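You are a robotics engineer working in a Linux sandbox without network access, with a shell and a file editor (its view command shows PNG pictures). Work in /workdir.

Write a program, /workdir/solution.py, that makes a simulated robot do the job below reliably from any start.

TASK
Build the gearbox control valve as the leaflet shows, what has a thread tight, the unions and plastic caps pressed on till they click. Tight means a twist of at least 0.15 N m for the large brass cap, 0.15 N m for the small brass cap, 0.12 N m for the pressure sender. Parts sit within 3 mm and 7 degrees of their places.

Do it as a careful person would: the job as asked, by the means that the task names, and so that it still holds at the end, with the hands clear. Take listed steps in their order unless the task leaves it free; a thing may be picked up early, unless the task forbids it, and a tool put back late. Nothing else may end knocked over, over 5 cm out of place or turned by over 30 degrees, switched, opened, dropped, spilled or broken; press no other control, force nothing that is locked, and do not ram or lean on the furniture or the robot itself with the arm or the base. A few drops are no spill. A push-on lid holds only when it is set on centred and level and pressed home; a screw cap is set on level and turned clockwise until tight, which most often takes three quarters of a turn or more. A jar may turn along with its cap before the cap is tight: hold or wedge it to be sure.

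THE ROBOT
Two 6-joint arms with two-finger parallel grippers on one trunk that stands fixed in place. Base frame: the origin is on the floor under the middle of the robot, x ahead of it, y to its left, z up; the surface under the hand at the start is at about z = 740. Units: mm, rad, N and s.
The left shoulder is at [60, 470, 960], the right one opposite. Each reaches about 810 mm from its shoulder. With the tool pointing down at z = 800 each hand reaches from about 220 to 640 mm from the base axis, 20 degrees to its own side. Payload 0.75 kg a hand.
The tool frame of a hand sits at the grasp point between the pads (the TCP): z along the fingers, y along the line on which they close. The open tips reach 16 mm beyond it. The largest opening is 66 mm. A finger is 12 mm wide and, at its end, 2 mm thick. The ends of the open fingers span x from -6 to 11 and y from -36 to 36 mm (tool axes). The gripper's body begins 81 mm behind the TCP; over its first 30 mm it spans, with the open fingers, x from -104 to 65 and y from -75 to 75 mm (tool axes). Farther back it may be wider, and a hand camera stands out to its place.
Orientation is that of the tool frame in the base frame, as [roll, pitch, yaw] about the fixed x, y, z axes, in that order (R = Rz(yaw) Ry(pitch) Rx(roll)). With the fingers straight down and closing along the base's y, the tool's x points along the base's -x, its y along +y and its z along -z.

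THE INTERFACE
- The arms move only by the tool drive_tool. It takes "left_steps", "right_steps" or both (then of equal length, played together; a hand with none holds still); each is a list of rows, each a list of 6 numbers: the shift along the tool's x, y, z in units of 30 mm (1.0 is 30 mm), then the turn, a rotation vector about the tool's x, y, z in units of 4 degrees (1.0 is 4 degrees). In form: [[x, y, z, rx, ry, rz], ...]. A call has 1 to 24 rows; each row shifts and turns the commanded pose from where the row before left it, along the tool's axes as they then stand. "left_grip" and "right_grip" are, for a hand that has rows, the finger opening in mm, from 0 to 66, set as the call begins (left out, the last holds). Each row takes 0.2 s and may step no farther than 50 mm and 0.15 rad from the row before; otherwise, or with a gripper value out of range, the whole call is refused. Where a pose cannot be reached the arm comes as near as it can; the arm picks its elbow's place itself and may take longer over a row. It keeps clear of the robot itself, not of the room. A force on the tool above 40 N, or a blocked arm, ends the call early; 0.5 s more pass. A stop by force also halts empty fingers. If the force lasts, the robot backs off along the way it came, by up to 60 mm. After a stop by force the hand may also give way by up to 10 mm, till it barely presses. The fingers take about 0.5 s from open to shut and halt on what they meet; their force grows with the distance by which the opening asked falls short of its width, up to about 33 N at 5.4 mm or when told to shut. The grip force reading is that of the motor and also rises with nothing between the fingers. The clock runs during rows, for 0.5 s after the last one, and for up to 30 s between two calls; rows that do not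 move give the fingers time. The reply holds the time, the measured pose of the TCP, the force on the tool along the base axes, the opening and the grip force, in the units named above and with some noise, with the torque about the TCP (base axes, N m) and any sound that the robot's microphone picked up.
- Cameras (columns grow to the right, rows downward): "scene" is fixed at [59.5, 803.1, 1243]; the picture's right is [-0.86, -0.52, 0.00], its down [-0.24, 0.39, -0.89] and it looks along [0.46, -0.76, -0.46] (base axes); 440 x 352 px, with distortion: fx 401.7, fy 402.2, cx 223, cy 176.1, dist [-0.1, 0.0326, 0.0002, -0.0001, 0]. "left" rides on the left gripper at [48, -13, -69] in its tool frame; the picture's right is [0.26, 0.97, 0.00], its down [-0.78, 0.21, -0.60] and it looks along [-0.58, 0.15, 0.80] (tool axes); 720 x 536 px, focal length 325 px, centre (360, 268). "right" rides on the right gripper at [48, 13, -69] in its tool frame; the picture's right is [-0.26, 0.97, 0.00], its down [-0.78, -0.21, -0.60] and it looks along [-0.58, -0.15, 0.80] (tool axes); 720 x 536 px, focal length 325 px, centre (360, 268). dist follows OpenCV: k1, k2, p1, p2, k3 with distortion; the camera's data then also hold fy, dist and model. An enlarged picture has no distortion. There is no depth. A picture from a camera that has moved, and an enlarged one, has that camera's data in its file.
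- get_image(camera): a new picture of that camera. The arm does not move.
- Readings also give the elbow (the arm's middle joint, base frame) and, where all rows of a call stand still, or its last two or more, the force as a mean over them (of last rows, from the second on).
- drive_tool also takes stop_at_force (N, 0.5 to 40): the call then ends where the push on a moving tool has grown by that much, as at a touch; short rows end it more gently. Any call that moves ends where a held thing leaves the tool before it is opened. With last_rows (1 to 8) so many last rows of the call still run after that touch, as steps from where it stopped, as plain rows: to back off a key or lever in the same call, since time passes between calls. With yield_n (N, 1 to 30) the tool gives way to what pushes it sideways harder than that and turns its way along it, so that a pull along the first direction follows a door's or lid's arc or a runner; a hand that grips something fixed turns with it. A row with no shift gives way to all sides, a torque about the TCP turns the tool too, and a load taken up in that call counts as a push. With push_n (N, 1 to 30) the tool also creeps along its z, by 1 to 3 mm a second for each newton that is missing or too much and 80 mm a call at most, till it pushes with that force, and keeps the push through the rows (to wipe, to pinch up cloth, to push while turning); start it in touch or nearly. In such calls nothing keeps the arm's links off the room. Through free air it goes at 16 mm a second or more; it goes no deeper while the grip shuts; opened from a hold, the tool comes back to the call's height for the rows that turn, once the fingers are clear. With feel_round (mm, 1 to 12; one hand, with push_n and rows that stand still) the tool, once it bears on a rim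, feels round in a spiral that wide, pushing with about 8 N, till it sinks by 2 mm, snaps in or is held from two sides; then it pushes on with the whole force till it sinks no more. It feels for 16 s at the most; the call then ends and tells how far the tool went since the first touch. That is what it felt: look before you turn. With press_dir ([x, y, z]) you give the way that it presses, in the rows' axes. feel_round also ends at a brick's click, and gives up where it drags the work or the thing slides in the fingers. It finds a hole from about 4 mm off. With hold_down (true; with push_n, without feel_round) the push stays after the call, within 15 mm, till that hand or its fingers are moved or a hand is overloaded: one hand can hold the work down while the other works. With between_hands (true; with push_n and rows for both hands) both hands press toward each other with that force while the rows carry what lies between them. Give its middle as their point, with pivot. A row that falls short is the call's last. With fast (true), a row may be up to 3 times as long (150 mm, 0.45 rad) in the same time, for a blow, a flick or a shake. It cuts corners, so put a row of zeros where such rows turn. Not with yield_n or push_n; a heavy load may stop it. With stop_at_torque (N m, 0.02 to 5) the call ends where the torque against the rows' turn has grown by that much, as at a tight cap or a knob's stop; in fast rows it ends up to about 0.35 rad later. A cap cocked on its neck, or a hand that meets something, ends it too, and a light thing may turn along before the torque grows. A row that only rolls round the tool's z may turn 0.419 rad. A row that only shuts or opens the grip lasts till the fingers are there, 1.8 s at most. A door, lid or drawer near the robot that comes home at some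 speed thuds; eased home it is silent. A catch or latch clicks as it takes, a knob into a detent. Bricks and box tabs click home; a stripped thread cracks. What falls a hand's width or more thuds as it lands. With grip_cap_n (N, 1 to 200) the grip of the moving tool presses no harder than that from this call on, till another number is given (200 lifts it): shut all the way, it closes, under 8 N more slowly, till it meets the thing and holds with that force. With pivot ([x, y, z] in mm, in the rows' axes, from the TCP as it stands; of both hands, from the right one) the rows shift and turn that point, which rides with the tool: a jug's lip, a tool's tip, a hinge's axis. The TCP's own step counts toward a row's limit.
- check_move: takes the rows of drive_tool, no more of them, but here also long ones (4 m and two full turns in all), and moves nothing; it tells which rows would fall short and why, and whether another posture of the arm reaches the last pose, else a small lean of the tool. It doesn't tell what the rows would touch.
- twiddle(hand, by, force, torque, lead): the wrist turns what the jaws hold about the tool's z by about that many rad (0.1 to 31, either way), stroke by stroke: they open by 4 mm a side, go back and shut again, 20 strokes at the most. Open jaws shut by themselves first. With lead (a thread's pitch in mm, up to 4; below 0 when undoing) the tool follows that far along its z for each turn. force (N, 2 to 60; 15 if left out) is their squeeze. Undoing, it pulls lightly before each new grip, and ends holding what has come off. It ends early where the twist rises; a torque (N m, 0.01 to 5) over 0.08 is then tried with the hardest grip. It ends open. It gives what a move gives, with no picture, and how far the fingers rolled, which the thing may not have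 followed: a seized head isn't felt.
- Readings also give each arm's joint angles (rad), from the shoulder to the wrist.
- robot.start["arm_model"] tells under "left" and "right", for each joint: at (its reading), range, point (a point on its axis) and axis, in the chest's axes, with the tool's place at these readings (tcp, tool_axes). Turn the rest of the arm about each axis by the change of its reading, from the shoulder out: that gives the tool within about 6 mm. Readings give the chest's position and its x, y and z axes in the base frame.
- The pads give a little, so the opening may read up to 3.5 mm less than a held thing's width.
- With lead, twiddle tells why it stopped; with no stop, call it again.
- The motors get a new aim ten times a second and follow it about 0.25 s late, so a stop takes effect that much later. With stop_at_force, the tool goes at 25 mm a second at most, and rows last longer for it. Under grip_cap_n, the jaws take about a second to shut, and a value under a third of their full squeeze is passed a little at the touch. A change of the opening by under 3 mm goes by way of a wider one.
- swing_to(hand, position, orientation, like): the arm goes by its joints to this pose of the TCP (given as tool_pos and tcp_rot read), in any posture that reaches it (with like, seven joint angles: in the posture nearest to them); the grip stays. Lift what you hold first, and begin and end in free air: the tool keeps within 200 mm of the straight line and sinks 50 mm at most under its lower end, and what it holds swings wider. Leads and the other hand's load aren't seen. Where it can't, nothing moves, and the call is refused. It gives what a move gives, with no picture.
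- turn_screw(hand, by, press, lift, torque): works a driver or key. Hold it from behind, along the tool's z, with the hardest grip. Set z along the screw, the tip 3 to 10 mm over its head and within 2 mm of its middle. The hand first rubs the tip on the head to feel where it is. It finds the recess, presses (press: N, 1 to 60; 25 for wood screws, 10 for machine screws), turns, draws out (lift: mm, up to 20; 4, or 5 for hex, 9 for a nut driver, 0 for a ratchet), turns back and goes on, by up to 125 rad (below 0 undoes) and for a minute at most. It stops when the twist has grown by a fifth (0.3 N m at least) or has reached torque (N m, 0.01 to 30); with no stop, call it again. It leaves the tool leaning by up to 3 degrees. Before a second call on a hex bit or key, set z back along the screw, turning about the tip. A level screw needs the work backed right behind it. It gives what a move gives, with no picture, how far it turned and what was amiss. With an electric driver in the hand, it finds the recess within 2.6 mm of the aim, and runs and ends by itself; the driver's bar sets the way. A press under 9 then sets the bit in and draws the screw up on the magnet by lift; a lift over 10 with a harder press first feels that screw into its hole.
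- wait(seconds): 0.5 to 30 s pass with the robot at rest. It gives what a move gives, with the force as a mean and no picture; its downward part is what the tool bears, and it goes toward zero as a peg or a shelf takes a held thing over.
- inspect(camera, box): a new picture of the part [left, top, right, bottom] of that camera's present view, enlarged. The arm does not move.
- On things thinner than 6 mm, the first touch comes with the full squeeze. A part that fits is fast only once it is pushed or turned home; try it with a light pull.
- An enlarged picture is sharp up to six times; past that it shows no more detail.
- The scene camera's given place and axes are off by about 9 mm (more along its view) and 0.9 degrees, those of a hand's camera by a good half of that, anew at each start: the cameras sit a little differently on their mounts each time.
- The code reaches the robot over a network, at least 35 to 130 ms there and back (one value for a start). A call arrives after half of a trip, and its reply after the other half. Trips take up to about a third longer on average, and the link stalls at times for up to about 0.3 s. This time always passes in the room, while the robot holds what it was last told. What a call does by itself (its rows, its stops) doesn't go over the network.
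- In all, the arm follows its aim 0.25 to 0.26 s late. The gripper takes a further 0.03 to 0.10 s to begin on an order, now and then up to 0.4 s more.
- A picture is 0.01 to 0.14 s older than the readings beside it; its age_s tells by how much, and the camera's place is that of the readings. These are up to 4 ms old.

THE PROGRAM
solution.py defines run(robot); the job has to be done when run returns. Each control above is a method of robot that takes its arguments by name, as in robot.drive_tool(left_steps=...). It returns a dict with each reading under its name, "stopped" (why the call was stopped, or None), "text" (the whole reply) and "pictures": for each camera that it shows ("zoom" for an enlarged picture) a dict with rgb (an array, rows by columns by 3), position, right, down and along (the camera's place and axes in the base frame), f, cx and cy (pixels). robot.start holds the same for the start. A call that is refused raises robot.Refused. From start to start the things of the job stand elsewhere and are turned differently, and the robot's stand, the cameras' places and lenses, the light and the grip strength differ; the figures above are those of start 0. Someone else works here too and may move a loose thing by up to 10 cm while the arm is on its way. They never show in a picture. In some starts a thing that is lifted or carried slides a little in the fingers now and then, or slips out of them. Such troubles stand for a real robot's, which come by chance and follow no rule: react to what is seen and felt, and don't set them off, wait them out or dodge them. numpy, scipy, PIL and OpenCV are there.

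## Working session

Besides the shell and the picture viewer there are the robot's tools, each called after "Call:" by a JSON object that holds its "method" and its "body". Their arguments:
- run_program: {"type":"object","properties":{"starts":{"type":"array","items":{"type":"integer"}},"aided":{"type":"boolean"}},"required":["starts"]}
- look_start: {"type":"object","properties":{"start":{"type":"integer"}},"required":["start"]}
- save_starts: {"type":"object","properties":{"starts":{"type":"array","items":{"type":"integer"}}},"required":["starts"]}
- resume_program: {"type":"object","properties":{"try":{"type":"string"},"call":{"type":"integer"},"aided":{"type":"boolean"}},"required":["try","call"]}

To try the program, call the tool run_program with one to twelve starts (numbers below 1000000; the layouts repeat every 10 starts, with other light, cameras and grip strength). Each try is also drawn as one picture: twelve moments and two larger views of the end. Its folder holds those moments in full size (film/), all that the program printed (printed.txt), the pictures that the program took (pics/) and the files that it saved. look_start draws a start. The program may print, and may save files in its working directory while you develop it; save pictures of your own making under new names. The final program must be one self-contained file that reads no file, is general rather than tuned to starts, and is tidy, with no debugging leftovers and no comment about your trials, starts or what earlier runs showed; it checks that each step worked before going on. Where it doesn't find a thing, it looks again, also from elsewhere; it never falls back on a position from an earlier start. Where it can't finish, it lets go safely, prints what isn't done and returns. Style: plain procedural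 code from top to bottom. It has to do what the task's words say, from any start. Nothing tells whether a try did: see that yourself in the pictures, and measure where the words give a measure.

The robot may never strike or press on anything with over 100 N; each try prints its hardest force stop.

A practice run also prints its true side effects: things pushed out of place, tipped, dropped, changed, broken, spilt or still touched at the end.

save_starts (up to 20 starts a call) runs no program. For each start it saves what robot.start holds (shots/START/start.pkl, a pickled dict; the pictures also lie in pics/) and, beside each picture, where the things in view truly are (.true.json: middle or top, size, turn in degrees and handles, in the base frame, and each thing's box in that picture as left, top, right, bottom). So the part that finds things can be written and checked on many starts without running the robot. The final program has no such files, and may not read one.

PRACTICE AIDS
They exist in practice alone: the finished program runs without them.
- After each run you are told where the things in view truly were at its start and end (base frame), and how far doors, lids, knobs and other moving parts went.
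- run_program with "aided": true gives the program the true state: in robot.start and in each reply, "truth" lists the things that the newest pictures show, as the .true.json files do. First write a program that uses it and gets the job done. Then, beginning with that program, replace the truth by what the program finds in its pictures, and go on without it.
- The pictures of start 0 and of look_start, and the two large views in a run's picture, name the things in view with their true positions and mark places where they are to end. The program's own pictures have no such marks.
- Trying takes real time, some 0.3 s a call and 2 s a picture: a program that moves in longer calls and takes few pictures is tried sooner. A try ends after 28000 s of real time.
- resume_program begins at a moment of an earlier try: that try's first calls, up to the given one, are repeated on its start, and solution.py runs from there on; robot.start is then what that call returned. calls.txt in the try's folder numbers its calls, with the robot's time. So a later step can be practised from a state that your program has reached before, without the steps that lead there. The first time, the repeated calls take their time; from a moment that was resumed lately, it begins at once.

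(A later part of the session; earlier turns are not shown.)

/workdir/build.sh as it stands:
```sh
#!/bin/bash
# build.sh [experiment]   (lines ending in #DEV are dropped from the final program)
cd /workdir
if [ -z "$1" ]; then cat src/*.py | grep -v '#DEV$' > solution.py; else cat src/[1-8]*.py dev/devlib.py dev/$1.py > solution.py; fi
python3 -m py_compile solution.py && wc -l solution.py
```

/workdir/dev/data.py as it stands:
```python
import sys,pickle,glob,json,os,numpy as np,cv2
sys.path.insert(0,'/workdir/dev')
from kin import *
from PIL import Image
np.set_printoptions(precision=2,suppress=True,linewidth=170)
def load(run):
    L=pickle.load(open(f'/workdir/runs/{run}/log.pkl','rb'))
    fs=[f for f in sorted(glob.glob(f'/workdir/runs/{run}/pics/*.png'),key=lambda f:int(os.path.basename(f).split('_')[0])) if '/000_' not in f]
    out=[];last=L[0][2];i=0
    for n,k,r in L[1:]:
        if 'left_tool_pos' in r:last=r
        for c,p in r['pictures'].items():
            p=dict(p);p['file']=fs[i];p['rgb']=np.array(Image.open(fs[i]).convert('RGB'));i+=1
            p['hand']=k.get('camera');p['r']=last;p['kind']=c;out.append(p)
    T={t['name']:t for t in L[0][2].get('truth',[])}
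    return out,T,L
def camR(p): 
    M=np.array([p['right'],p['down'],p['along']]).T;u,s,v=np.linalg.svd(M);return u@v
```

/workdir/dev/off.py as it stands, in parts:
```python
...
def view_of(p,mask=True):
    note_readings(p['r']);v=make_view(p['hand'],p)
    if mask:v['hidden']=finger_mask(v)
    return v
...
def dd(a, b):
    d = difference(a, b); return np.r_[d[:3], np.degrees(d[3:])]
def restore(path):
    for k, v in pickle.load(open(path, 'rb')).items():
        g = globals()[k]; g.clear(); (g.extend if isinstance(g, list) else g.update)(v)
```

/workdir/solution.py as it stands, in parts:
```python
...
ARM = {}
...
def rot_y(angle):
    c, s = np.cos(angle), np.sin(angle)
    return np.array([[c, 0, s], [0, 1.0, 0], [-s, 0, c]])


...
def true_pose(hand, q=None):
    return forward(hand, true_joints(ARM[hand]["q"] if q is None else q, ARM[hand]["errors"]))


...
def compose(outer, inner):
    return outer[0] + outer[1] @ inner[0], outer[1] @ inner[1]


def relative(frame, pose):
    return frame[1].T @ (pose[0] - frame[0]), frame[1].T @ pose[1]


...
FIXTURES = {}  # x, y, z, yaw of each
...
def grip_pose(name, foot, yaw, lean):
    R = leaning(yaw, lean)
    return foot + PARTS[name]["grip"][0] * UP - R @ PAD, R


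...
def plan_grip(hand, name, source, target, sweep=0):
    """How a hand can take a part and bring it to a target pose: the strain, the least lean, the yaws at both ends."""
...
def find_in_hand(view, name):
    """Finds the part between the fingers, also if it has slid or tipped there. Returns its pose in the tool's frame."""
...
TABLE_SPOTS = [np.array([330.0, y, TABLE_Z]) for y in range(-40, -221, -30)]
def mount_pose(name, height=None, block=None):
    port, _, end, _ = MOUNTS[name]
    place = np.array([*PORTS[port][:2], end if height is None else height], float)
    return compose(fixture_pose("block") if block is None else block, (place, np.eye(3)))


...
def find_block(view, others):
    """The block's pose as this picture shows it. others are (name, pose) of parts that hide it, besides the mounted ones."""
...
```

View /workdir/m.png

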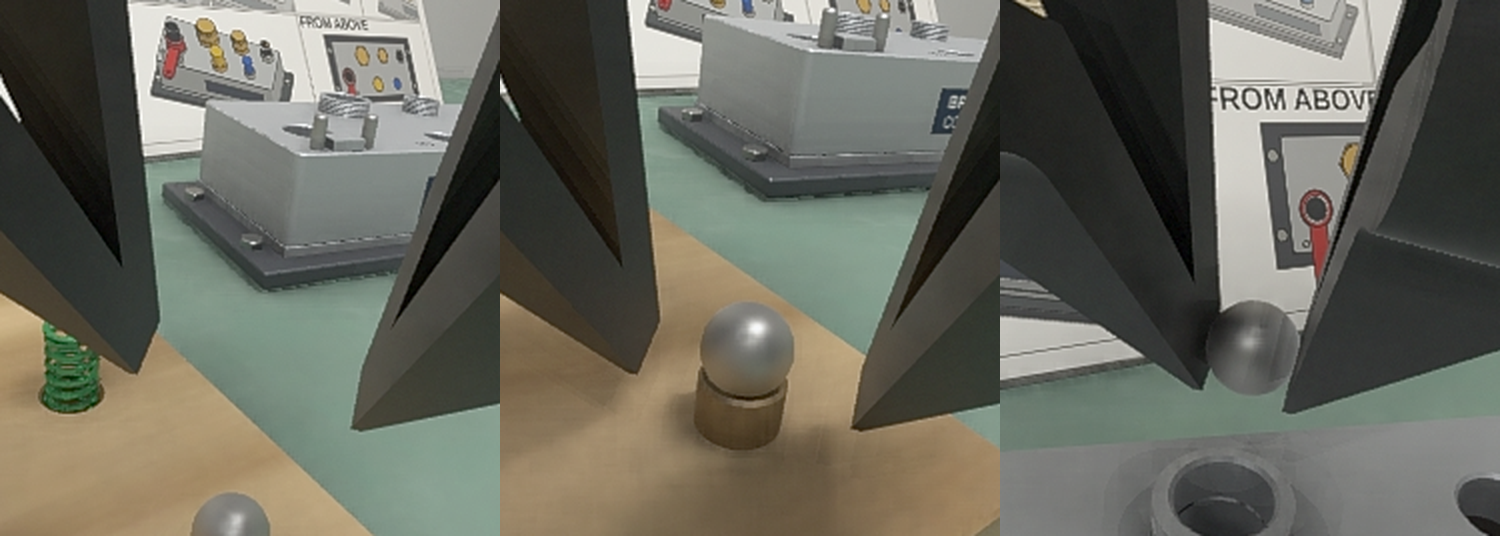

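```bash
cd /workdir && cat > dev/t2.py <<'E'
import sys; sys.path.insert(0,'/workdir/dev')
from off import *
import json,time
P,T,L=load('020_start4')
restore('/workdir/runs/020_start4/ck_spool.pkl')
p=[p for p in P if p['kind']=='left' and 20<p['r']['left_width']<21.5 and p['r']['time']>1391][0]
print(p['file']); v=view_of(p)
g=grip_pose('black cap',np.zeros(3),-30,8); ARM['left']['held']=relative(g,(np.zeros(3),np.eye(3)))
t=time.time(); h=find_in_hand(v,'black cap'); print(time.time()-t)
ARM['left']['held']=(h[0]+[3,0,-5],rot_y(.2)@h[1]); h2=find_in_hand(v,'black cap'); print(dd(h,h2))
FIXTURES['block'][:2]+=[7,-9]; FIXTURES['block'][3]+=.05
t=time.time(); find_block(v,[('black cap',compose(true_pose('left'),h))]); print(time.time()-t)
t=time.time(); plan_grip('left','small brass cap',(TABLE_SPOTS[0],np.eye(3)),mount_pose('small brass cap'),30); print(time.time()-t)
E
time python3 dev/t2.py; python3 - <<'E'
# undefined-name check
import ast,builtins
src=open('/workdir/solution.py').read(); t=ast.parse(src)
import symtable
top=symtable.symtable(src,'s','exec'); G={s.get_name() for s in top.get_symbols() if s.is_assigned() or s.is_imported() or s.is_namespace()}|set(dir(builtins))
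def walk(tb):
    for s in tb.get_symbols():
        if s.is_global() and s.is_referenced() and s.get_name() not in G: print('undefined',s.get_name(),'in',tb.get_name())
    for c in tb.get_children(): walk(c)
walk(top)
E
```

```text
/workdir/runs/020_start4/pics/1349_left.png
  in hand [ 0.24 -0.1   0.14  0.02  0.04 -0.  ] 0.71 56 slid [ 0.19 -0.06  0.11  0.38  0.48 -0.01] 0.73 57
0.3966081142425537
  in hand [-1.1   0.44  0.21 -0.03 -0.2   0.01] 0.28 21 slid [ 3.91 -2.24 -3.8  -5.45 -9.55 -0.01] 0.73 57
[-0.    0.02 -0.09  0.28  0.37 -0.02]
  block seen [-9.13 -7.15 -0.31 -0.07 -0.13 -2.91] 0.65 103 8
1.3163282871246338
0.10097956657409668
real	0m6.562s
user	0m7.422s
sys	0m0.572s
```

```bash
cd /workdir && cat > dev/chk.py <<'E'
import builtins,symtable
src=open('/workdir/solution.py').read()
top=symtable.symtable(src,'s','exec'); G={s.get_name() for s in top.get_symbols() if s.is_assigned() or s.is_imported() or s.is_namespace()}
used=set()
def walk(tb):
    for s in tb.get_symbols():
        if (s.is_global() or tb is top) and s.is_referenced():
            used.add(s.get_name())
            if s.get_name() not in G|set(dir(builtins)): print('undefined',s.get_name(),'in',tb.get_name())
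    for c in tb.get_children(): walk(c)
walk(top)
if 'class Log' not in src: print('unused:',sorted(G-used-{'run'}))
E
echo 'python3 dev/chk.py' >> build.sh; ./build.sh e13
```

```text
1385 solution.py
```

Call:
{"method": "run_program", "body": {"starts": [10,11,12,13,14,15,16,17,18,19], "aided": true}}

```text
start 10: the program crashed; ended at 7 s after 3 calls; force stops 0; side effects: none; picture: runs/021_start10/film.png
truly, at the start (base frame, mm): valve block middle [495.0, 118.0, 774.0], turned -105.0 degrees; selector spool middle [579.0, 439.0, 774.0], turned -100.0 degrees; red selector lever middle [487.0, 455.0, 764.0], turned -100.0 degrees; bronze piston middle [556.0, 309.0, 769.0], turned -100.0 degrees; steel ball middle [426.0, 332.0, 772.0], turned -100.0 degrees; yellow spring middle [503.0, 385.0, 761.0], turned -100.0 degrees; green spring middle [491.0, 320.0, 761.0], turned -100.0 degrees; oil strainer middle [438.0, 397.0, 772.0], turned -100.0 degrees; large brass cap middle [576.0, -106.0, 770.0], turned -101.0 degrees; small brass cap middle [564.0, -171.0, 770.0], turned -101.0 degrees; pressure sender middle [552.0, -236.0, 768.0], turned -101.0 degrees; brass inlet union middle [512.0, -94.0, 765.0], turned -101.0 degrees; steel outlet union middle [499.0, -159.0, 765.0], turned -101.0 degrees; yellow dust cap middle [447.0, -82.0, 767.0], turned -101.0 degrees; blue dust cap middle [435.0, -147.0, 767.0], turned -101.0 degrees; black lever cap middle [568.0, 374.0, 766.0], turned -100.0 degrees
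truly, at the end (base frame, mm): valve block middle [495.0, 118.0, 774.0], turned -105.0 degrees; selector spool middle [579.0, 439.0, 774.0], turned -100.0 degrees; red selector lever middle [487.0, 455.0, 764.0], turned -100.0 degrees; bronze piston middle [556.0, 309.0, 769.0], turned -100.0 degrees; steel ball middle [426.0, 332.0, 772.0], turned -100.0 degrees; yellow spring middle [503.0, 385.0, 761.0], turned -100.0 degrees; green spring middle [491.0, 320.0, 761.0], turned -100.0 degrees; oil strainer middle [438.0, 397.0, 772.0], turned -100.0 degrees; large brass cap middle [576.0, -106.0, 770.0], turned -101.0 degrees; small brass cap middle [564.0, -171.0, 770.0], turned -101.0 degrees; pressure sender middle [552.0, -236.0, 768.0], turned -101.0 degrees; brass inlet union middle [512.0, -94.0, 765.0], turned -101.0 degrees; steel outlet union middle [499.0, -159.0, 765.0], turned -101.0 degrees; yellow dust cap middle [447.0, -82.0, 767.0], turned -101.0 degrees; blue dust cap middle [435.0, -147.0, 767.0], turned -101.0 degrees; black lever cap middle [568.0, 374.0, 766.0], turned -100.0 degrees
Traceback (most recent call last):
  File "solution.py", line 1317, in run
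    try: main(robot)
         ~~~~^^^^^^^
  File "solution.py", line 1345, in main
    begin_arms(robot.start); survey(robot); checkpoint(robot, 'survey')
                             ~~~~~~^^^^^^^
  File "solution.py", line 761, in survey
    find_fingers(robot, hand)
    ~~~~~~~~~~~~^^^^^^^^^^^^^
  File "solution.py", line 740, in find_fingers
    travel(robot, hand, (PARK[hand][0] + shift, PARK[hand][1]), grip=opening, rest=4)
    ~~~~~~^^^^^^^^^^^^^^^^^^^^^^^^^^^^^^^^^^^^^^^^^^^^^^^^^^^^^^^^^^^^^^^^^^^^^^^^^^^
  File "solution.py", line 254, in travel
    return follow(robot, hand, path, **options)
  File "solution.py", line 222, in follow
    reply = send(robot, hand, commands, **options)
  File "solution.py", line 201, in send
    return drive(robot, hand, rows + [[0.0] * 6] * rest, **options)
  File "solution.py", line 178, in drive
    reply = robot.drive_tool(**{hand + "_steps": rows[first:first + 24]}, **options)
  File "solution.py", line 1299, in f
    s.log.append((n, k, d)); s.tr(r)
                             ~~~~^^^
  File "solution.py", line 1290, in tr
    elif np.linalg.norm(np.subtract(o['centre'], t['centre'])) > 2.5 or abs(o['tilt'] - t['tilt']) > 3:
                                                                            ~^^^^^^^^
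KeyError: 'tilt'

start 11: the program crashed; ended at 39 s after 17 calls; force stops 0; side effects: none; picture: runs/021_start11/film.png
truly, at the start (base frame, mm): valve block middle [528.0, 122.0, 774.0], turned -117.0 degrees; selector spool middle [585.0, 429.0, 774.0], turned -91.0 degrees; red selector lever middle [491.0, 431.0, 764.0], turned -91.0 degrees; bronze piston middle [582.0, 297.0, 769.0], turned -91.0 degrees; steel ball middle [450.0, 300.0, 772.0], turned -91.0 degrees; yellow spring middle [518.0, 364.0, 761.0], turned -91.0 degrees; green spring middle [516.0, 298.0, 761.0], turned -91.0 degrees; oil strainer middle [452.0, 366.0, 772.0], turned -91.0 degrees; large brass cap middle [590.0, -96.0, 770.0], turned -102.0 degrees; small brass cap middle [577.0, -161.0, 770.0], turned -102.0 degrees; pressure sender middle [563.0, -225.0, 768.0], turned -102.0 degrees; brass inlet union middle [526.0, -82.0, 765.0], turned -102.0 degrees; steel outlet union middle [512.0, -147.0, 765.0], turned -102.0 degrees; yellow dust cap middle [461.0, -69.0, 767.0], turned -102.0 degrees; blue dust cap middle [448.0, -134.0, 767.0], turned -102.0 degrees; black lever cap middle [584.0, 363.0, 766.0], turned -91.0 degrees
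truly, at the end (base frame, mm): valve block middle [528.0, 122.0, 774.0], turned -117.0 degrees; selector spool middle [585.0, 429.0, 774.0], turned -91.0 degrees; red selector lever middle [491.0, 431.0, 764.0], turned -91.0 degrees; steel ball middle [450.0, 300.0, 772.0], turned -91.0 degrees; oil strainer middle [452.0, 366.0, 772.0], turned -91.0 degrees; large brass cap middle [590.0, -96.0, 770.0], turned -102.0 degrees; small brass cap middle [577.0, -161.0, 770.0], turned -102.0 degrees; pressure sender middle [563.0, -225.0, 768.0], turned -102.0 degrees; brass inlet union middle [526.0, -82.0, 765.0], turned -102.0 degrees; steel outlet union middle [512.0, -147.0, 765.0], turned -102.0 degrees; yellow dust cap middle [461.0, -69.0, 767.0], turned -102.0 degrees; blue dust cap middle [448.0, -134.0, 767.0], turned -102.0 degrees; orange towel middle [530.0, -391.0, 761.0]; valve parts board middle [518.0, 364.0, 753.0], turned -91.0 degrees; fittings board middle [512.0, -147.0, 749.0], turned -102.0 degrees; leaflet middle [757.0, 9.0, 873.0], turned -91.0 degrees
Traceback (most recent call last):
  File "solution.py", line 1317, in run
    try: main(robot)
         ~~~~^^^^^^^
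  File "solution.py", line 1345, in main
    begin_arms(robot.start); survey(robot); checkpoint(robot, 'survey')
                             ~~~~~~^^^^^^^
  File "solution.py", line 768, in survey
    travel(robot, hand, viewing_pose(hand, FIXTURES[name][:3], yaw, lean, distance), CLEAR_Z, rest=2)
    ~~~~~~^^^^^^^^^^^^^^^^^^^^^^^^^^^^^^^^^^^^^^^^^^^^^^^^^^^^^^^^^^^^^^^^^^^^^^^^^^^^^^^^^^^^^^^^^^^
  File "solution.py", line 254, in travel
    return follow(robot, hand, path, **options)
  File "solution.py", line 222, in follow
    reply = send(robot, hand, commands, **options)
  File "solution.py", line 201, in send
    return drive(robot, hand, rows + [[0.0] * 6] * rest, **options)
  File "solution.py", line 178, in drive
    reply = robot.drive_tool(**{hand + "_steps": rows[first:first + 24]}, **options)
  File "solution.py", line 1299, in f
    s.log.append((n, k, d)); s.tr(r)
                             ~~~~^^^
  File "solution.py", line 1290, in tr
    elif np.linalg.norm(np.subtract(o['centre'], t['centre'])) > 2.5 or abs(o['tilt'] - t['tilt']) > 3:
                                                                            ~^^^^^^^^
KeyError: 'tilt'

start 12: the program crashed; ended at 6 s after 3 calls; force stops 0; side effects: none; picture: runs/021_start12/film.png
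truly, at the start (base frame, mm): valve block middle [520.0, 111.0, 774.0], turned -125.0 degrees; selector spool middle [602.0, 443.0, 774.0], turned -84.0 degrees; red selector lever middle [508.0, 434.0, 764.0], turned -84.0 degrees; bronze piston middle [615.0, 311.0, 769.0], turned -84.0 degrees; steel ball middle [483.0, 299.0, 772.0], turned -84.0 degrees; yellow spring middle [543.0, 371.0, 761.0], turned -84.0 degrees; green spring middle [549.0, 305.0, 761.0], turned -84.0 degrees; oil strainer middle [477.0, 364.0, 772.0], turned -84.0 degrees; large brass cap middle [564.0, -90.0, 770.0], turned -90.0 degrees; small brass cap middle [564.0, -156.0, 770.0], turned -90.0 degrees; pressure sender middle [564.0, -222.0, 768.0], turned -90.0 degrees; brass inlet union middle [498.0, -90.0, 765.0], turned -90.0 degrees; steel outlet union middle [498.0, -156.0, 765.0], turned -90.0 degrees; yellow dust cap middle [432.0, -90.0, 767.0], turned -90.0 degrees; blue dust cap middle [432.0, -156.0, 767.0], turned -90.0 degrees; black lever cap middle [608.0, 377.0, 766.0], turned -84.0 degrees
truly, at the end (base frame, mm): valve block middle [520.0, 111.0, 774.0], turned -125.0 degrees; selector spool middle [602.0, 443.0, 774.0], turned -84.0 degrees; red selector lever middle [508.0, 434.0, 764.0], turned -84.0 degrees; bronze piston middle [615.0, 311.0, 769.0], turned -84.0 degrees; steel ball middle [483.0, 299.0, 772.0], turned -84.0 degrees; yellow spring middle [543.0, 371.0, 761.0], turned -84.0 degrees; green spring middle [549.0, 305.0, 761.0], turned -84.0 degrees; oil strainer middle [477.0, 364.0, 772.0], turned -84.0 degrees; large brass cap middle [564.0, -90.0, 770.0], turned -90.0 degrees; small brass cap middle [564.0, -156.0, 770.0], turned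 -90.0 degrees; pressure sender middle [564.0, -222.0, 768.0], turned -90.0 degrees; brass inlet union middle [498.0, -90.0, 765.0], turned -90.0 degrees; steel outlet union middle [498.0, -156.0, 765.0], turned -90.0 degrees; yellow dust cap middle [432.0, -90.0, 767.0], turned -90.0 degrees; blue dust cap middle [432.0, -156.0, 767.0], turned -90.0 degrees; black lever cap middle [608.0, 377.0, 766.0], turned -84.0 degrees
Traceback (most recent call last):
  File "solution.py", line 1317, in run
    try: main(robot)
         ~~~~^^^^^^^
  File "solution.py", line 1345, in main
    begin_arms(robot.start); survey(robot); checkpoint(robot, 'survey')
                             ~~~~~~^^^^^^^
  File "solution.py", line 761, in survey
    find_fingers(robot, hand)
    ~~~~~~~~~~~~^^^^^^^^^^^^^
  File "solution.py", line 740, in find_fingers
    travel(robot, hand, (PARK[hand][0] + shift, PARK[hand][1]), grip=opening, rest=4)
    ~~~~~~^^^^^^^^^^^^^^^^^^^^^^^^^^^^^^^^^^^^^^^^^^^^^^^^^^^^^^^^^^^^^^^^^^^^^^^^^^^
  File "solution.py", line 254, in travel
    return follow(robot, hand, path, **options)
  File "solution.py", line 222, in follow
    reply = send(robot, hand, commands, **options)
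  File "solution.py", line 201, in send
    return drive(robot, hand, rows + [[0.0] * 6] * rest, **options)
  File "solution.py", line 178, in drive
    reply = robot.drive_tool(**{hand + "_steps": rows[first:first + 24]}, **options)
  File "solution.py", line 1299, in f
    s.log.append((n, k, d)); s.tr(r)
                             ~~~~^^^
  File "solution.py", line 1290, in tr
    elif np.linalg.norm(np.subtract(o['centre'], t['centre'])) > 2.5 or abs(o['tilt'] - t['tilt']) > 3:
                                                                            ~^^^^^^^^
KeyError: 'tilt'

start 13: the program crashed; ended at 172 s after 76 calls; force stops 0; side effects: none; picture: runs/021_start13/film.png
truly, at the start (base frame, mm): valve block middle [490.0, 103.0, 774.0], turned -81.0 degrees; selector spool middle [614.0, 418.0, 774.0], turned -110.0 degrees; red selector lever middle [526.0, 450.0, 764.0], turned -110.0 degrees; bronze piston middle [568.0, 294.0, 769.0], turned -110.0 degrees; steel ball middle [444.0, 339.0, 772.0], turned -110.0 degrees; yellow spring middle [529.0, 379.0, 761.0], turned -110.0 degrees; green spring middle [506.0, 317.0, 761.0], turned -110.0 degrees; oil strainer middle [467.0, 401.0, 772.0], turned -110.0 degrees; large brass cap middle [572.0, -93.0, 770.0], turned -91.0 degrees; small brass cap middle [571.0, -159.0, 770.0], turned -91.0 degrees; pressure sender middle [570.0, -225.0, 768.0], turned -91.0 degrees; brass inlet union middle [506.0, -92.0, 765.0], turned -91.0 degrees; steel outlet union middle [505.0, -158.0, 765.0], turned -91.0 degrees; yellow dust cap middle [440.0, -91.0, 767.0], turned -91.0 degrees; blue dust cap middle [439.0, -157.0, 767.0], turned -91.0 degrees; black lever cap middle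 [591.0, 356.0, 766.0], turned -110.0 degrees
truly, at the end (base frame, mm): valve block middle [490.0, 103.0, 774.0], turned -81.0 degrees; selector spool middle [614.0, 418.0, 774.0], turned -110.0 degrees; red selector lever middle [526.0, 450.0, 764.0], turned -110.0 degrees; bronze piston middle [507.0, 132.0, 770.0], turned -128.0 degrees; steel ball middle [444.0, 339.0, 772.0], turned -110.0 degrees; yellow spring middle [529.0, 379.0, 761.0], turned -110.0 degrees; green spring middle [506.0, 317.0, 761.0], turned -110.0 degrees; large brass cap middle [572.0, -93.0, 770.0], turned -91.0 degrees; small brass cap middle [571.0, -159.0, 770.0], turned -91.0 degrees; pressure sender middle [570.0, -225.0, 768.0], turned -91.0 degrees; brass inlet union middle [506.0, -92.0, 765.0], turned -91.0 degrees; steel outlet union middle [505.0, -158.0, 765.0], turned -91.0 degrees; yellow dust cap middle [440.0, -91.0, 767.0], turned -91.0 degrees; blue dust cap middle [439.0, -157.0, 767.0], turned -91.0 degrees; black lever cap middle [591.0, 356.0, 766.0], turned -110.0 degrees; valve parts board middle [529.0, 379.0, 753.0], turned -110.0 degrees
Traceback (most recent call last):
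  File "solution.py", line 1317, in run
    try: main(robot)
         ~~~~^^^^^^^
  File "solution.py", line 1351, in main
    mount(robot, name); break
    ~~~~~^^^^^^^^^^^^^
  File "solution.py", line 1258, in mount
    mouth, yaw = enter(robot, name, fetch(robot, name))
                                    ~~~~~^^^^^^^^^^^^^
  File "solution.py", line 1129, in fetch
    take(robot, "left", name, source, floor, taking, lean)
    ~~~~^^^^^^^^^^^^^^^^^^^^^^^^^^^^^^^^^^^^^^^^^^^^^^^^^^
  File "solution.py", line 985, in take
    travel(robot, hand, raised(grip_pose(name, pose[0], yaw, lean), 35), CLEAR_Z, grip=width + 18, rest=2)
    ~~~~~~^^^^^^^^^^^^^^^^^^^^^^^^^^^^^^^^^^^^^^^^^^^^^^^^^^^^^^^^^^^^^^^^^^^^^^^^^^^^^^^^^^^^^^^^^^^^^^^^
  File "solution.py", line 254, in travel
    return follow(robot, hand, path, **options)
  File "solution.py", line 222, in follow
    reply = send(robot, hand, commands, **options)
  File "solution.py", line 201, in send
    return drive(robot, hand, rows + [[0.0] * 6] * rest, **options)
  File "solution.py", line 178, in drive
    reply = robot.drive_tool(**{hand + "_steps": rows[first:first + 24]}, **options)
  File "solution.py", line 1299, in f
    s.log.append((n, k, d)); s.tr(r)
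                             ~~~~^^^
  File "solution.py", line 1290, in tr
    elif np.linalg.norm(np.subtract(o['centre'], t['centre'])) > 2.5 or abs(o['tilt'] - t['tilt']) > 3:
                                                                            ~^^^^^^^^
KeyError: 'tilt'

start 14: the program crashed; ended at 32 s after 15 calls; force stops 0; side effects: none; picture: runs/021_start14/film.png
truly, at the start (base frame, mm): valve block middle [565.0, 104.0, 774.0], turned -94.0 degrees; selector spool middle [582.0, 443.0, 774.0], turned -100.0 degrees; red selector lever middle [490.0, 459.0, 764.0], turned -100.0 degrees; bronze piston middle [560.0, 313.0, 769.0], turned -100.0 degrees; steel ball middle [430.0, 335.0, 772.0], turned -100.0 degrees; yellow spring middle [506.0, 389.0, 761.0], turned -100.0 degrees; green spring middle [495.0, 324.0, 761.0], turned -100.0 degrees; oil strainer middle [441.0, 400.0, 772.0], turned -100.0 degrees; large brass cap middle [598.0, -81.0, 770.0], turned -88.0 degrees; small brass cap middle [600.0, -147.0, 770.0], turned -88.0 degrees; pressure sender middle [603.0, -213.0, 768.0], turned -88.0 degrees; brass inlet union middle [532.0, -83.0, 765.0], turned -88.0 degrees; steel outlet union middle [535.0, -149.0, 765.0], turned -88.0 degrees; yellow dust cap middle [466.0, -85.0, 767.0], turned -88.0 degrees; blue dust cap middle [469.0, -151.0, 767.0], turned -88.0 degrees; black lever cap middle [571.0, 378.0, 766.0], turned -100.0 degrees
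truly, at the end (base frame, mm): valve block middle [565.0, 104.0, 774.0], turned -94.0 degrees; selector spool middle [582.0, 443.0, 774.0], turned -100.0 degrees; red selector lever middle [490.0, 459.0, 764.0], turned -100.0 degrees; bronze piston middle [560.0, 313.0, 769.0], turned -100.0 degrees; yellow spring middle [506.0, 389.0, 761.0], turned -100.0 degrees; green spring middle [495.0, 324.0, 761.0], turned -100.0 degrees; oil strainer middle [441.0, 400.0, 772.0], turned -100.0 degrees; large brass cap middle [598.0, -81.0, 770.0], turned -88.0 degrees; small brass cap middle [600.0, -147.0, 770.0], turned -88.0 degrees; pressure sender middle [603.0, -213.0, 768.0], turned -88.0 degrees; brass inlet union middle [532.0, -83.0, 765.0], turned -88.0 degrees; steel outlet union middle [535.0, -149.0, 765.0], turned -88.0 degrees; yellow dust cap middle [466.0, -85.0, 767.0], turned -88.0 degrees; blue dust cap middle [469.0, -151.0, 767.0], turned -88.0 degrees; black lever cap middle [571.0, 378.0, 766.0], turned -100.0 degrees; orange towel middle [530.0, -391.0, 761.0]
Traceback (most recent call last):
  File "solution.py", line 1317, in run
    try: main(robot)
         ~~~~^^^^^^^
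  File "solution.py", line 1345, in main
    begin_arms(robot.start); survey(robot); checkpoint(robot, 'survey')
                             ~~~~~~^^^^^^^
  File "solution.py", line 768, in survey
    travel(robot, hand, viewing_pose(hand, FIXTURES[name][:3], yaw, lean, distance), CLEAR_Z, rest=2)
    ~~~~~~^^^^^^^^^^^^^^^^^^^^^^^^^^^^^^^^^^^^^^^^^^^^^^^^^^^^^^^^^^^^^^^^^^^^^^^^^^^^^^^^^^^^^^^^^^^
  File "solution.py", line 254, in travel
    return follow(robot, hand, path, **options)
  File "solution.py", line 222, in follow
    reply = send(robot, hand, commands, **options)
  File "solution.py", line 201, in send
    return drive(robot, hand, rows + [[0.0] * 6] * rest, **options)
  File "solution.py", line 178, in drive
    reply = robot.drive_tool(**{hand + "_steps": rows[first:first + 24]}, **options)
  File "solution.py", line 1299, in f
    s.log.append((n, k, d)); s.tr(r)
                             ~~~~^^^
  File "solution.py", line 1290, in tr
    elif np.linalg.norm(np.subtract(o['centre'], t['centre'])) > 2.5 or abs(o['tilt'] - t['tilt']) > 3:
                                                                            ~^^^^^^^^
KeyError: 'tilt'

start 15: the program crashed; ended at 37 s after 17 calls; force stops 0; side effects: none; picture: runs/021_start15/film.png
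truly, at the start (base frame, mm): valve block middle [499.0, 114.0, 774.0], turned -80.0 degrees; selector spool middle [569.0, 436.0, 774.0], turned -94.0 degrees; red selector lever middle [476.0, 443.0, 764.0], turned -94.0 degrees; bronze piston middle [560.0, 305.0, 769.0], turned -94.0 degrees; steel ball middle [428.0, 314.0, 772.0], turned -94.0 degrees; yellow spring middle [499.0, 375.0, 761.0], turned -94.0 degrees; green spring middle [494.0, 309.0, 761.0], turned -94.0 degrees; oil strainer middle [433.0, 380.0, 772.0], turned -94.0 degrees; large brass cap middle [579.0, -82.0, 770.0], turned -91.0 degrees; small brass cap middle [578.0, -148.0, 770.0], turned -91.0 degrees; pressure sender middle [576.0, -214.0, 768.0], turned -91.0 degrees; brass inlet union middle [513.0, -80.0, 765.0], turned -91.0 degrees; steel outlet union middle [512.0, -146.0, 765.0], turned -91.0 degrees; yellow dust cap middle [447.0, -79.0, 767.0], turned -91.0 degrees; blue dust cap middle [446.0, -145.0, 767.0], turned -91.0 degrees; black lever cap middle [565.0, 370.0, 766.0], turned -94.0 degrees
truly, at the end (base frame, mm): valve block middle [499.0, 114.0, 774.0], turned -80.0 degrees; selector spool middle [569.0, 436.0, 774.0], turned -94.0 degrees; steel ball middle [428.0, 314.0, 772.0], turned -94.0 degrees; oil strainer middle [433.0, 380.0, 772.0], turned -94.0 degrees; large brass cap middle [579.0, -82.0, 770.0], turned -91.0 degrees; small brass cap middle [578.0, -148.0, 770.0], turned -91.0 degrees; pressure sender middle [576.0, -214.0, 768.0], turned -91.0 degrees; brass inlet union middle [513.0, -80.0, 765.0], turned -91.0 degrees; steel outlet union middle [512.0, -146.0, 765.0], turned -91.0 degrees; yellow dust cap middle [447.0, -79.0, 767.0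], turned -91.0 degrees; blue dust cap middle [446.0, -145.0, 767.0], turned -91.0 degrees; black lever cap middle [565.0, 370.0, 766.0], turned -94.0 degrees; orange towel middle [530.0, -391.0, 761.0]; fittings board middle [512.0, -146.0, 749.0], turned -91.0 degrees; leaflet middle [732.0, 164.0, 873.0], turned -91.0 degrees; valve parts board middle [499.0, 375.0, 753.0], turned -94.0 degrees
Traceback (most recent call last):
  File "solution.py", line 1317, in run
    try: main(robot)
         ~~~~^^^^^^^
  File "solution.py", line 1345, in main
    begin_arms(robot.start); survey(robot); checkpoint(robot, 'survey')
                             ~~~~~~^^^^^^^
  File "solution.py", line 768, in survey
    travel(robot, hand, viewing_pose(hand, FIXTURES[name][:3], yaw, lean, distance), CLEAR_Z, rest=2)
    ~~~~~~^^^^^^^^^^^^^^^^^^^^^^^^^^^^^^^^^^^^^^^^^^^^^^^^^^^^^^^^^^^^^^^^^^^^^^^^^^^^^^^^^^^^^^^^^^^
  File "solution.py", line 254, in travel
    return follow(robot, hand, path, **options)
  File "solution.py", line 222, in follow
    reply = send(robot, hand, commands, **options)
  File "solution.py", line 201, in send
    return drive(robot, hand, rows + [[0.0] * 6] * rest, **options)
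  File "solution.py", line 178, in drive
    reply = robot.drive_tool(**{hand + "_steps": rows[first:first + 24]}, **options)
  File "solution.py", line 1299, in f
    s.log.append((n, k, d)); s.tr(r)
                             ~~~~^^^
  File "solution.py", line 1290, in tr
    elif np.linalg.norm(np.subtract(o['centre'], t['centre'])) > 2.5 or abs(o['tilt'] - t['tilt']) > 3:
                                                                            ~^^^^^^^^
KeyError: 'tilt'

start 16: the program crashed; ended at 33 s after 15 calls; force stops 0; side effects: none; picture: runs/021_start16/film.png
truly, at the start (base frame, mm): valve block middle [548.0, 110.0, 774.0], turned -66.0 degrees; selector spool middle [565.0, 475.0, 774.0], turned -88.0 degrees; red selector lever middle [471.0, 471.0, 764.0], turned -88.0 degrees; bronze piston middle [570.0, 343.0, 769.0], turned -88.0 degrees; steel ball middle [438.0, 338.0, 772.0], turned -88.0 degrees; yellow spring middle [502.0, 406.0, 761.0], turned -88.0 degrees; green spring middle [504.0, 340.0, 761.0], turned -88.0 degrees; oil strainer middle [436.0, 404.0, 772.0], turned -88.0 degrees; large brass cap middle [583.0, -93.0, 770.0], turned -98.0 degrees; small brass cap middle [573.0, -159.0, 770.0], turned -98.0 degrees; pressure sender middle [564.0, -224.0, 768.0], turned -98.0 degrees; brass inlet union middle [518.0, -84.0, 765.0], turned -98.0 degrees; steel outlet union middle [508.0, -149.0, 765.0], turned -98.0 degrees; yellow dust cap middle [452.0, -75.0, 767.0], turned -98.0 degrees; blue dust cap middle [443.0, -140.0, 767.0], turned -98.0 degrees; black lever cap middle [568.0, 409.0, 766.0], turned -88.0 degrees
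truly, at the end (base frame, mm): valve block middle [548.0, 110.0, 774.0], turned -66.0 degrees; selector spool middle [565.0, 475.0, 774.0], turned -88.0 degrees; red selector lever middle [471.0, 471.0, 764.0], turned -88.0 degrees; bronze piston middle [570.0, 343.0, 769.0], turned -88.0 degrees; yellow spring middle [502.0, 406.0, 761.0], turned -88.0 degrees; green spring middle [504.0, 340.0, 761.0], turned -88.0 degrees; oil strainer middle [436.0, 404.0, 772.0], turned -88.0 degrees; large brass cap middle [583.0, -93.0, 770.0], turned -98.0 degrees; small brass cap middle [573.0, -159.0, 770.0], turned -98.0 degrees; pressure sender middle [564.0, -224.0, 768.0], turned -98.0 degrees; brass inlet union middle [518.0, -84.0, 765.0], turned -98.0 degrees; steel outlet union middle [508.0, -149.0, 765.0], turned -98.0 degrees; yellow dust cap middle [452.0, -75.0, 767.0], turned -98.0 degrees; blue dust cap middle [443.0, -140.0, 767.0], turned -98.0 degrees; black lever cap middle [568.0, 409.0, 766.0], turned -88.0 degrees; orange towel middle [530.0, -391.0, 761.0]
Traceback (most recent call last):
  File "solution.py", line 1317, in run
    try: main(robot)
         ~~~~^^^^^^^
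  File "solution.py", line 1345, in main
    begin_arms(robot.start); survey(robot); checkpoint(robot, 'survey')
                             ~~~~~~^^^^^^^
  File "solution.py", line 768, in survey
    travel(robot, hand, viewing_pose(hand, FIXTURES[name][:3], yaw, lean, distance), CLEAR_Z, rest=2)
    ~~~~~~^^^^^^^^^^^^^^^^^^^^^^^^^^^^^^^^^^^^^^^^^^^^^^^^^^^^^^^^^^^^^^^^^^^^^^^^^^^^^^^^^^^^^^^^^^^
  File "solution.py", line 254, in travel
    return follow(robot, hand, path, **options)
  File "solution.py", line 222, in follow
    reply = send(robot, hand, commands, **options)
  File "solution.py", line 201, in send
    return drive(robot, hand, rows + [[0.0] * 6] * rest, **options)
  File "solution.py", line 178, in drive
    reply = robot.drive_tool(**{hand + "_steps": rows[first:first + 24]}, **options)
  File "solution.py", line 1299, in f
    s.log.append((n, k, d)); s.tr(r)
                             ~~~~^^^
  File "solution.py", line 1290, in tr
    elif np.linalg.norm(np.subtract(o['centre'], t['centre'])) > 2.5 or abs(o['tilt'] - t['tilt']) > 3:
                                                                            ~^^^^^^^^
KeyError: 'tilt'

start 17: the program crashed; ended at 294 s after 192 calls; force stops 0; side effects: none; picture: runs/021_start17/film.png
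truly, at the start (base frame, mm): valve block middle [546.0, 47.0, 774.0], turned -98.0 degrees; selector spool middle [618.0, 385.0, 774.0], turned -84.0 degrees; red selector lever middle [525.0, 375.0, 764.0], turned -84.0 degrees; bronze piston middle [632.0, 254.0, 769.0], turned -84.0 degrees; steel ball middle [501.0, 240.0, 772.0], turned -84.0 degrees; yellow spring middle [559.0, 312.0, 761.0], turned -84.0 degrees; green spring middle [566.0, 247.0, 761.0], turned -84.0 degrees; oil strainer middle [494.0, 305.0, 772.0], turned -84.0 degrees; large brass cap middle [608.0, -150.0, 770.0], turned -98.0 degrees; small brass cap middle [599.0, -215.0, 770.0], turned -98.0 degrees; pressure sender middle [590.0, -281.0, 768.0], turned -98.0 degrees; brass inlet union middle [543.0, -141.0, 765.0], turned -98.0 degrees; steel outlet union middle [534.0, -206.0, 765.0], turned -98.0 degrees; yellow dust cap middle [478.0, -132.0, 767.0], turned -98.0 degrees; blue dust cap middle [469.0, -198.0, 767.0], turned -98.0 degrees; black lever cap middle [625.0, 319.0, 766.0], turned -84.0 degrees
truly, at the end (base frame, mm): valve block middle [546.0, 47.0, 774.0], turned -98.0 degrees; red selector lever middle [524.0, 377.0, 764.0], turned -84.0 degrees; yellow spring middle [572.0, 70.0, 798.0], turned -111.0 degrees; green spring middle [606.0, -52.0, 747.0], turned -76.0 degrees; oil strainer middle [493.0, 307.0, 772.0], turned -84.0 degrees; large brass cap middle [608.0, -150.0, 770.0], turned -98.0 degrees; small brass cap middle [599.0, -215.0, 770.0], turned -98.0 degrees; pressure sender middle [590.0, -281.0, 768.0], turned -98.0 degrees; brass inlet union middle [543.0, -141.0, 765.0], turned -98.0 degrees; steel outlet union middle [534.0, -206.0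, 765.0], turned -98.0 degrees; yellow dust cap middle [478.0, -132.0, 767.0], turned -98.0 degrees; blue dust cap middle [469.0, -198.0, 767.0], turned -98.0 degrees; fittings board middle [534.0, -206.0, 749.0], turned -98.0 degrees; leaflet middle [819.0, 90.0, 873.0], turned -87.0 degrees; valve parts board middle [559.0, 314.0, 753.0], turned -84.0 degrees; orange towel middle [580.0, -441.0, 761.0]
Traceback (most recent call last):
  File "solution.py", line 1317, in run
    try: main(robot)
         ~~~~^^^^^^^
  File "solution.py", line 1381, in main
    robot.get_image(camera='scene'); say('  done', truth(robot, name))
    ~~~~~~~~~~~~~~~^^^^^^^^^^^^^^^^
  File "solution.py", line 1299, in f
    s.log.append((n, k, d)); s.tr(r)
                             ~~~~^^^
  File "solution.py", line 1290, in tr
    elif np.linalg.norm(np.subtract(o['centre'], t['centre'])) > 2.5 or abs(o['tilt'] - t['tilt']) > 3:
                                                                            ~^^^^^^^^
KeyError: 'tilt'

start 18: the program crashed; ended at 198 s after 106 calls; force stops 0; side effects: none; picture: runs/021_start18/film.png
truly, at the start (base frame, mm): valve block middle [582.0, 89.0, 774.0], turned -101.0 degrees; selector spool middle [576.0, 438.0, 774.0], turned -92.0 degrees; red selector lever middle [482.0, 441.0, 764.0], turned -92.0 degrees; bronze piston middle [572.0, 307.0, 769.0], turned -92.0 degrees; steel ball middle [440.0, 311.0, 772.0], turned -92.0 degrees; yellow spring middle [508.0, 375.0, 761.0], turned -92.0 degrees; green spring middle [506.0, 309.0, 761.0], turned -92.0 degrees; oil strainer middle [442.0, 377.0, 772.0], turned -92.0 degrees; large brass cap middle [591.0, -94.0, 770.0], turned -91.0 degrees; small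 brass cap middle [590.0, -160.0, 770.0], turned -91.0 degrees; pressure sender middle [590.0, -226.0, 768.0], turned -91.0 degrees; brass inlet union middle [525.0, -93.0, 765.0], turned -91.0 degrees; steel outlet union middle [524.0, -159.0, 765.0], turned -91.0 degrees; yellow dust cap middle [459.0, -92.0, 767.0], turned -91.0 degrees; blue dust cap middle [458.0, -158.0, 767.0], turned -91.0 degrees; black lever cap middle [574.0, 373.0, 766.0], turned -92.0 degrees
truly, at the end (base frame, mm): valve block middle [582.0, 89.0, 774.0], turned -101.0 degrees; selector spool middle [576.0, 438.0, 774.0], turned -92.0 degrees; steel ball middle [440.0, 311.0, 772.0], turned -92.0 degrees; yellow spring middle [508.0, 375.0, 761.0], turned -92.0 degrees; green spring middle [506.0, 309.0, 761.0], turned -92.0 degrees; oil strainer middle [442.0, 377.0, 772.0], turned -92.0 degrees; large brass cap middle [591.0, -94.0, 770.0], turned -91.0 degrees; small brass cap middle [590.0, -160.0, 770.0], turned -91.0 degrees; pressure sender middle [590.0, -226.0, 768.0], turned -91.0 degrees; brass inlet union middle [525.0, -93.0, 765.0], turned -91.0 degrees; steel outlet union middle [524.0, -159.0, 765.0], turned -91.0 degrees; yellow dust cap middle [459.0, -92.0, 767.0], turned -91.0 degrees; blue dust cap middle [458.0, -158.0, 767.0], turned -91.0 degrees; black lever cap middle [574.0, 373.0, 766.0], turned -92.0 degrees; valve parts board middle [508.0, 375.0, 753.0], turned -92.0 degrees; orange towel middle [530.0, -391.0, 761.0]
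Traceback (most recent call last):
  File "solution.py", line 1317, in run
    try: main(robot)
         ~~~~^^^^^^^
  File "solution.py", line 1351, in main
    mount(robot, name); break
    ~~~~~^^^^^^^^^^^^^
  File "solution.py", line 1258, in mount
    mouth, yaw = enter(robot, name, fetch(robot, name))
                                    ~~~~~^^^^^^^^^^^^^
  File "solution.py", line 1129, in fetch
    take(robot, "left", name, source, floor, taking, lean)
    ~~~~^^^^^^^^^^^^^^^^^^^^^^^^^^^^^^^^^^^^^^^^^^^^^^^^^^
  File "solution.py", line 994, in take
    move(robot, hand, raised(grip, 18), step=9)
    ~~~~^^^^^^^^^^^^^^^^^^^^^^^^^^^^^^^^^^^^^^^
  File "solution.py", line 239, in move
    return follow(robot, hand, line(hand, true_pose(hand), pose, step), **options)
  File "solution.py", line 222, in follow
    reply = send(robot, hand, commands, **options)
  File "solution.py", line 201, in send
    return drive(robot, hand, rows + [[0.0] * 6] * rest, **options)
  File "solution.py", line 178, in drive
    reply = robot.drive_tool(**{hand + "_steps": rows[first:first + 24]}, **options)
  File "solution.py", line 1299, in f
    s.log.append((n, k, d)); s.tr(r)
                             ~~~~^^^
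  File "solution.py", line 1290, in tr
    elif np.linalg.norm(np.subtract(o['centre'], t['centre'])) > 2.5 or abs(o['tilt'] - t['tilt']) > 3:
                                                                            ~^^^^^^^^
KeyError: 'tilt'

start 19: the program crashed; ended at 247 s after 146 calls; force stops 0; side effects: none; picture: runs/021_start19/film.png
truly, at the start (base frame, mm): valve block middle [568.0, 114.0, 774.0], turned -80.0 degrees; selector spool middle [580.0, 434.0, 774.0], turned -85.0 degrees; red selector lever middle [487.0, 425.0, 764.0], turned -85.0 degrees; bronze piston middle [592.0, 302.0, 769.0], turned -85.0 degrees; steel ball middle [461.0, 290.0, 772.0], turned -85.0 degrees; yellow spring middle [521.0, 362.0, 761.0], turned -85.0 degrees; green spring middle [527.0, 296.0, 761.0], turned -85.0 degrees; oil strainer middle [455.0, 356.0, 772.0], turned -85.0 degrees; large brass cap middle [577.0, -81.0, 770.0], turned -91.0 degrees; small brass cap middle [575.0, -147.0, 770.0], turned -91.0 degrees; pressure sender middle [573.0, -213.0, 768.0], turned -91.0 degrees; brass inlet union middle [511.0, -79.0, 765.0], turned -91.0 degrees; steel outlet union middle [509.0, -145.0, 765.0], turned -91.0 degrees; yellow dust cap middle [445.0, -78.0, 767.0], turned -91.0 degrees; blue dust cap middle [443.0, -144.0, 767.0], turned -91.0 degrees; black lever cap middle [586.0, 368.0, 766.0], turned -85.0 degrees
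truly, at the end (base frame, mm): valve block middle [568.0, 114.0, 774.0], turned -80.0 degrees; selector spool middle [580.0, 434.0, 774.0], turned -85.0 degrees; red selector lever middle [487.0, 426.0, 764.0], turned -85.0 degrees; yellow spring middle [520.0, 362.0, 761.0], turned -85.0 degrees; green spring middle [526.0, 297.0, 761.0], turned -85.0 degrees; oil strainer middle [455.0, 357.0, 772.0], turned -85.0 degrees; large brass cap middle [577.0, -81.0, 770.0], turned -91.0 degrees; small brass cap middle [575.0, -147.0, 770.0], turned -91.0 degrees; pressure sender middle [573.0, -213.0, 768.0], turned -91.0 degrees; brass inlet union middle [511.0, -79.0, 765.0], turned -91.0 degrees; steel outlet union middle [509.0, -145.0, 765.0], turned -91.0 degrees; blue dust cap middle [443.0, -144.0, 767.0], turned -91.0 degrees; black lever cap middle [586.0, 368.0, 766.0], turned -85.0 degrees; valve parts board middle [520.0, 362.0, 753.0], turned -85.0 degrees; orange towel middle [530.0, -391.0, 761.0]; fittings board middle [509.0, -145.0, 749.0], turned -91.0 degrees
Traceback (most recent call last):
  File "solution.py", line 1317, in run
    try: main(robot)
         ~~~~^^^^^^^
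  File "solution.py", line 1351, in main
    mount(robot, name); break
    ~~~~~^^^^^^^^^^^^^
  File "solution.py", line 1258, in mount
    mouth, yaw = enter(robot, name, fetch(robot, name))
                                    ~~~~~^^^^^^^^^^^^^
  File "solution.py", line 1129, in fetch
    take(robot, "left", name, source, floor, taking, lean)
    ~~~~^^^^^^^^^^^^^^^^^^^^^^^^^^^^^^^^^^^^^^^^^^^^^^^^^^
  File "solution.py", line 985, in take
    travel(robot, hand, raised(grip_pose(name, pose[0], yaw, lean), 35), CLEAR_Z, grip=width + 18, rest=2)
    ~~~~~~^^^^^^^^^^^^^^^^^^^^^^^^^^^^^^^^^^^^^^^^^^^^^^^^^^^^^^^^^^^^^^^^^^^^^^^^^^^^^^^^^^^^^^^^^^^^^^^^
  File "solution.py", line 254, in travel
    return follow(robot, hand, path, **options)
  File "solution.py", line 222, in follow
    reply = send(robot, hand, commands, **options)
  File "solution.py", line 201, in send
    return drive(robot, hand, rows + [[0.0] * 6] * rest, **options)
  File "solution.py", line 178, in drive
    reply = robot.drive_tool(**{hand + "_steps": rows[first:first + 24]}, **options)
  File "solution.py", line 1299, in f
    s.log.append((n, k, d)); s.tr(r)
                             ~~~~^^^
  File "solution.py", line 1290, in tr
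    elif np.linalg.norm(np.subtract(o['centre'], t['centre'])) > 2.5 or abs(o['tilt'] - t['tilt']) > 3:
                                                                            ~^^^^^^^^
KeyError: 'tilt'
```

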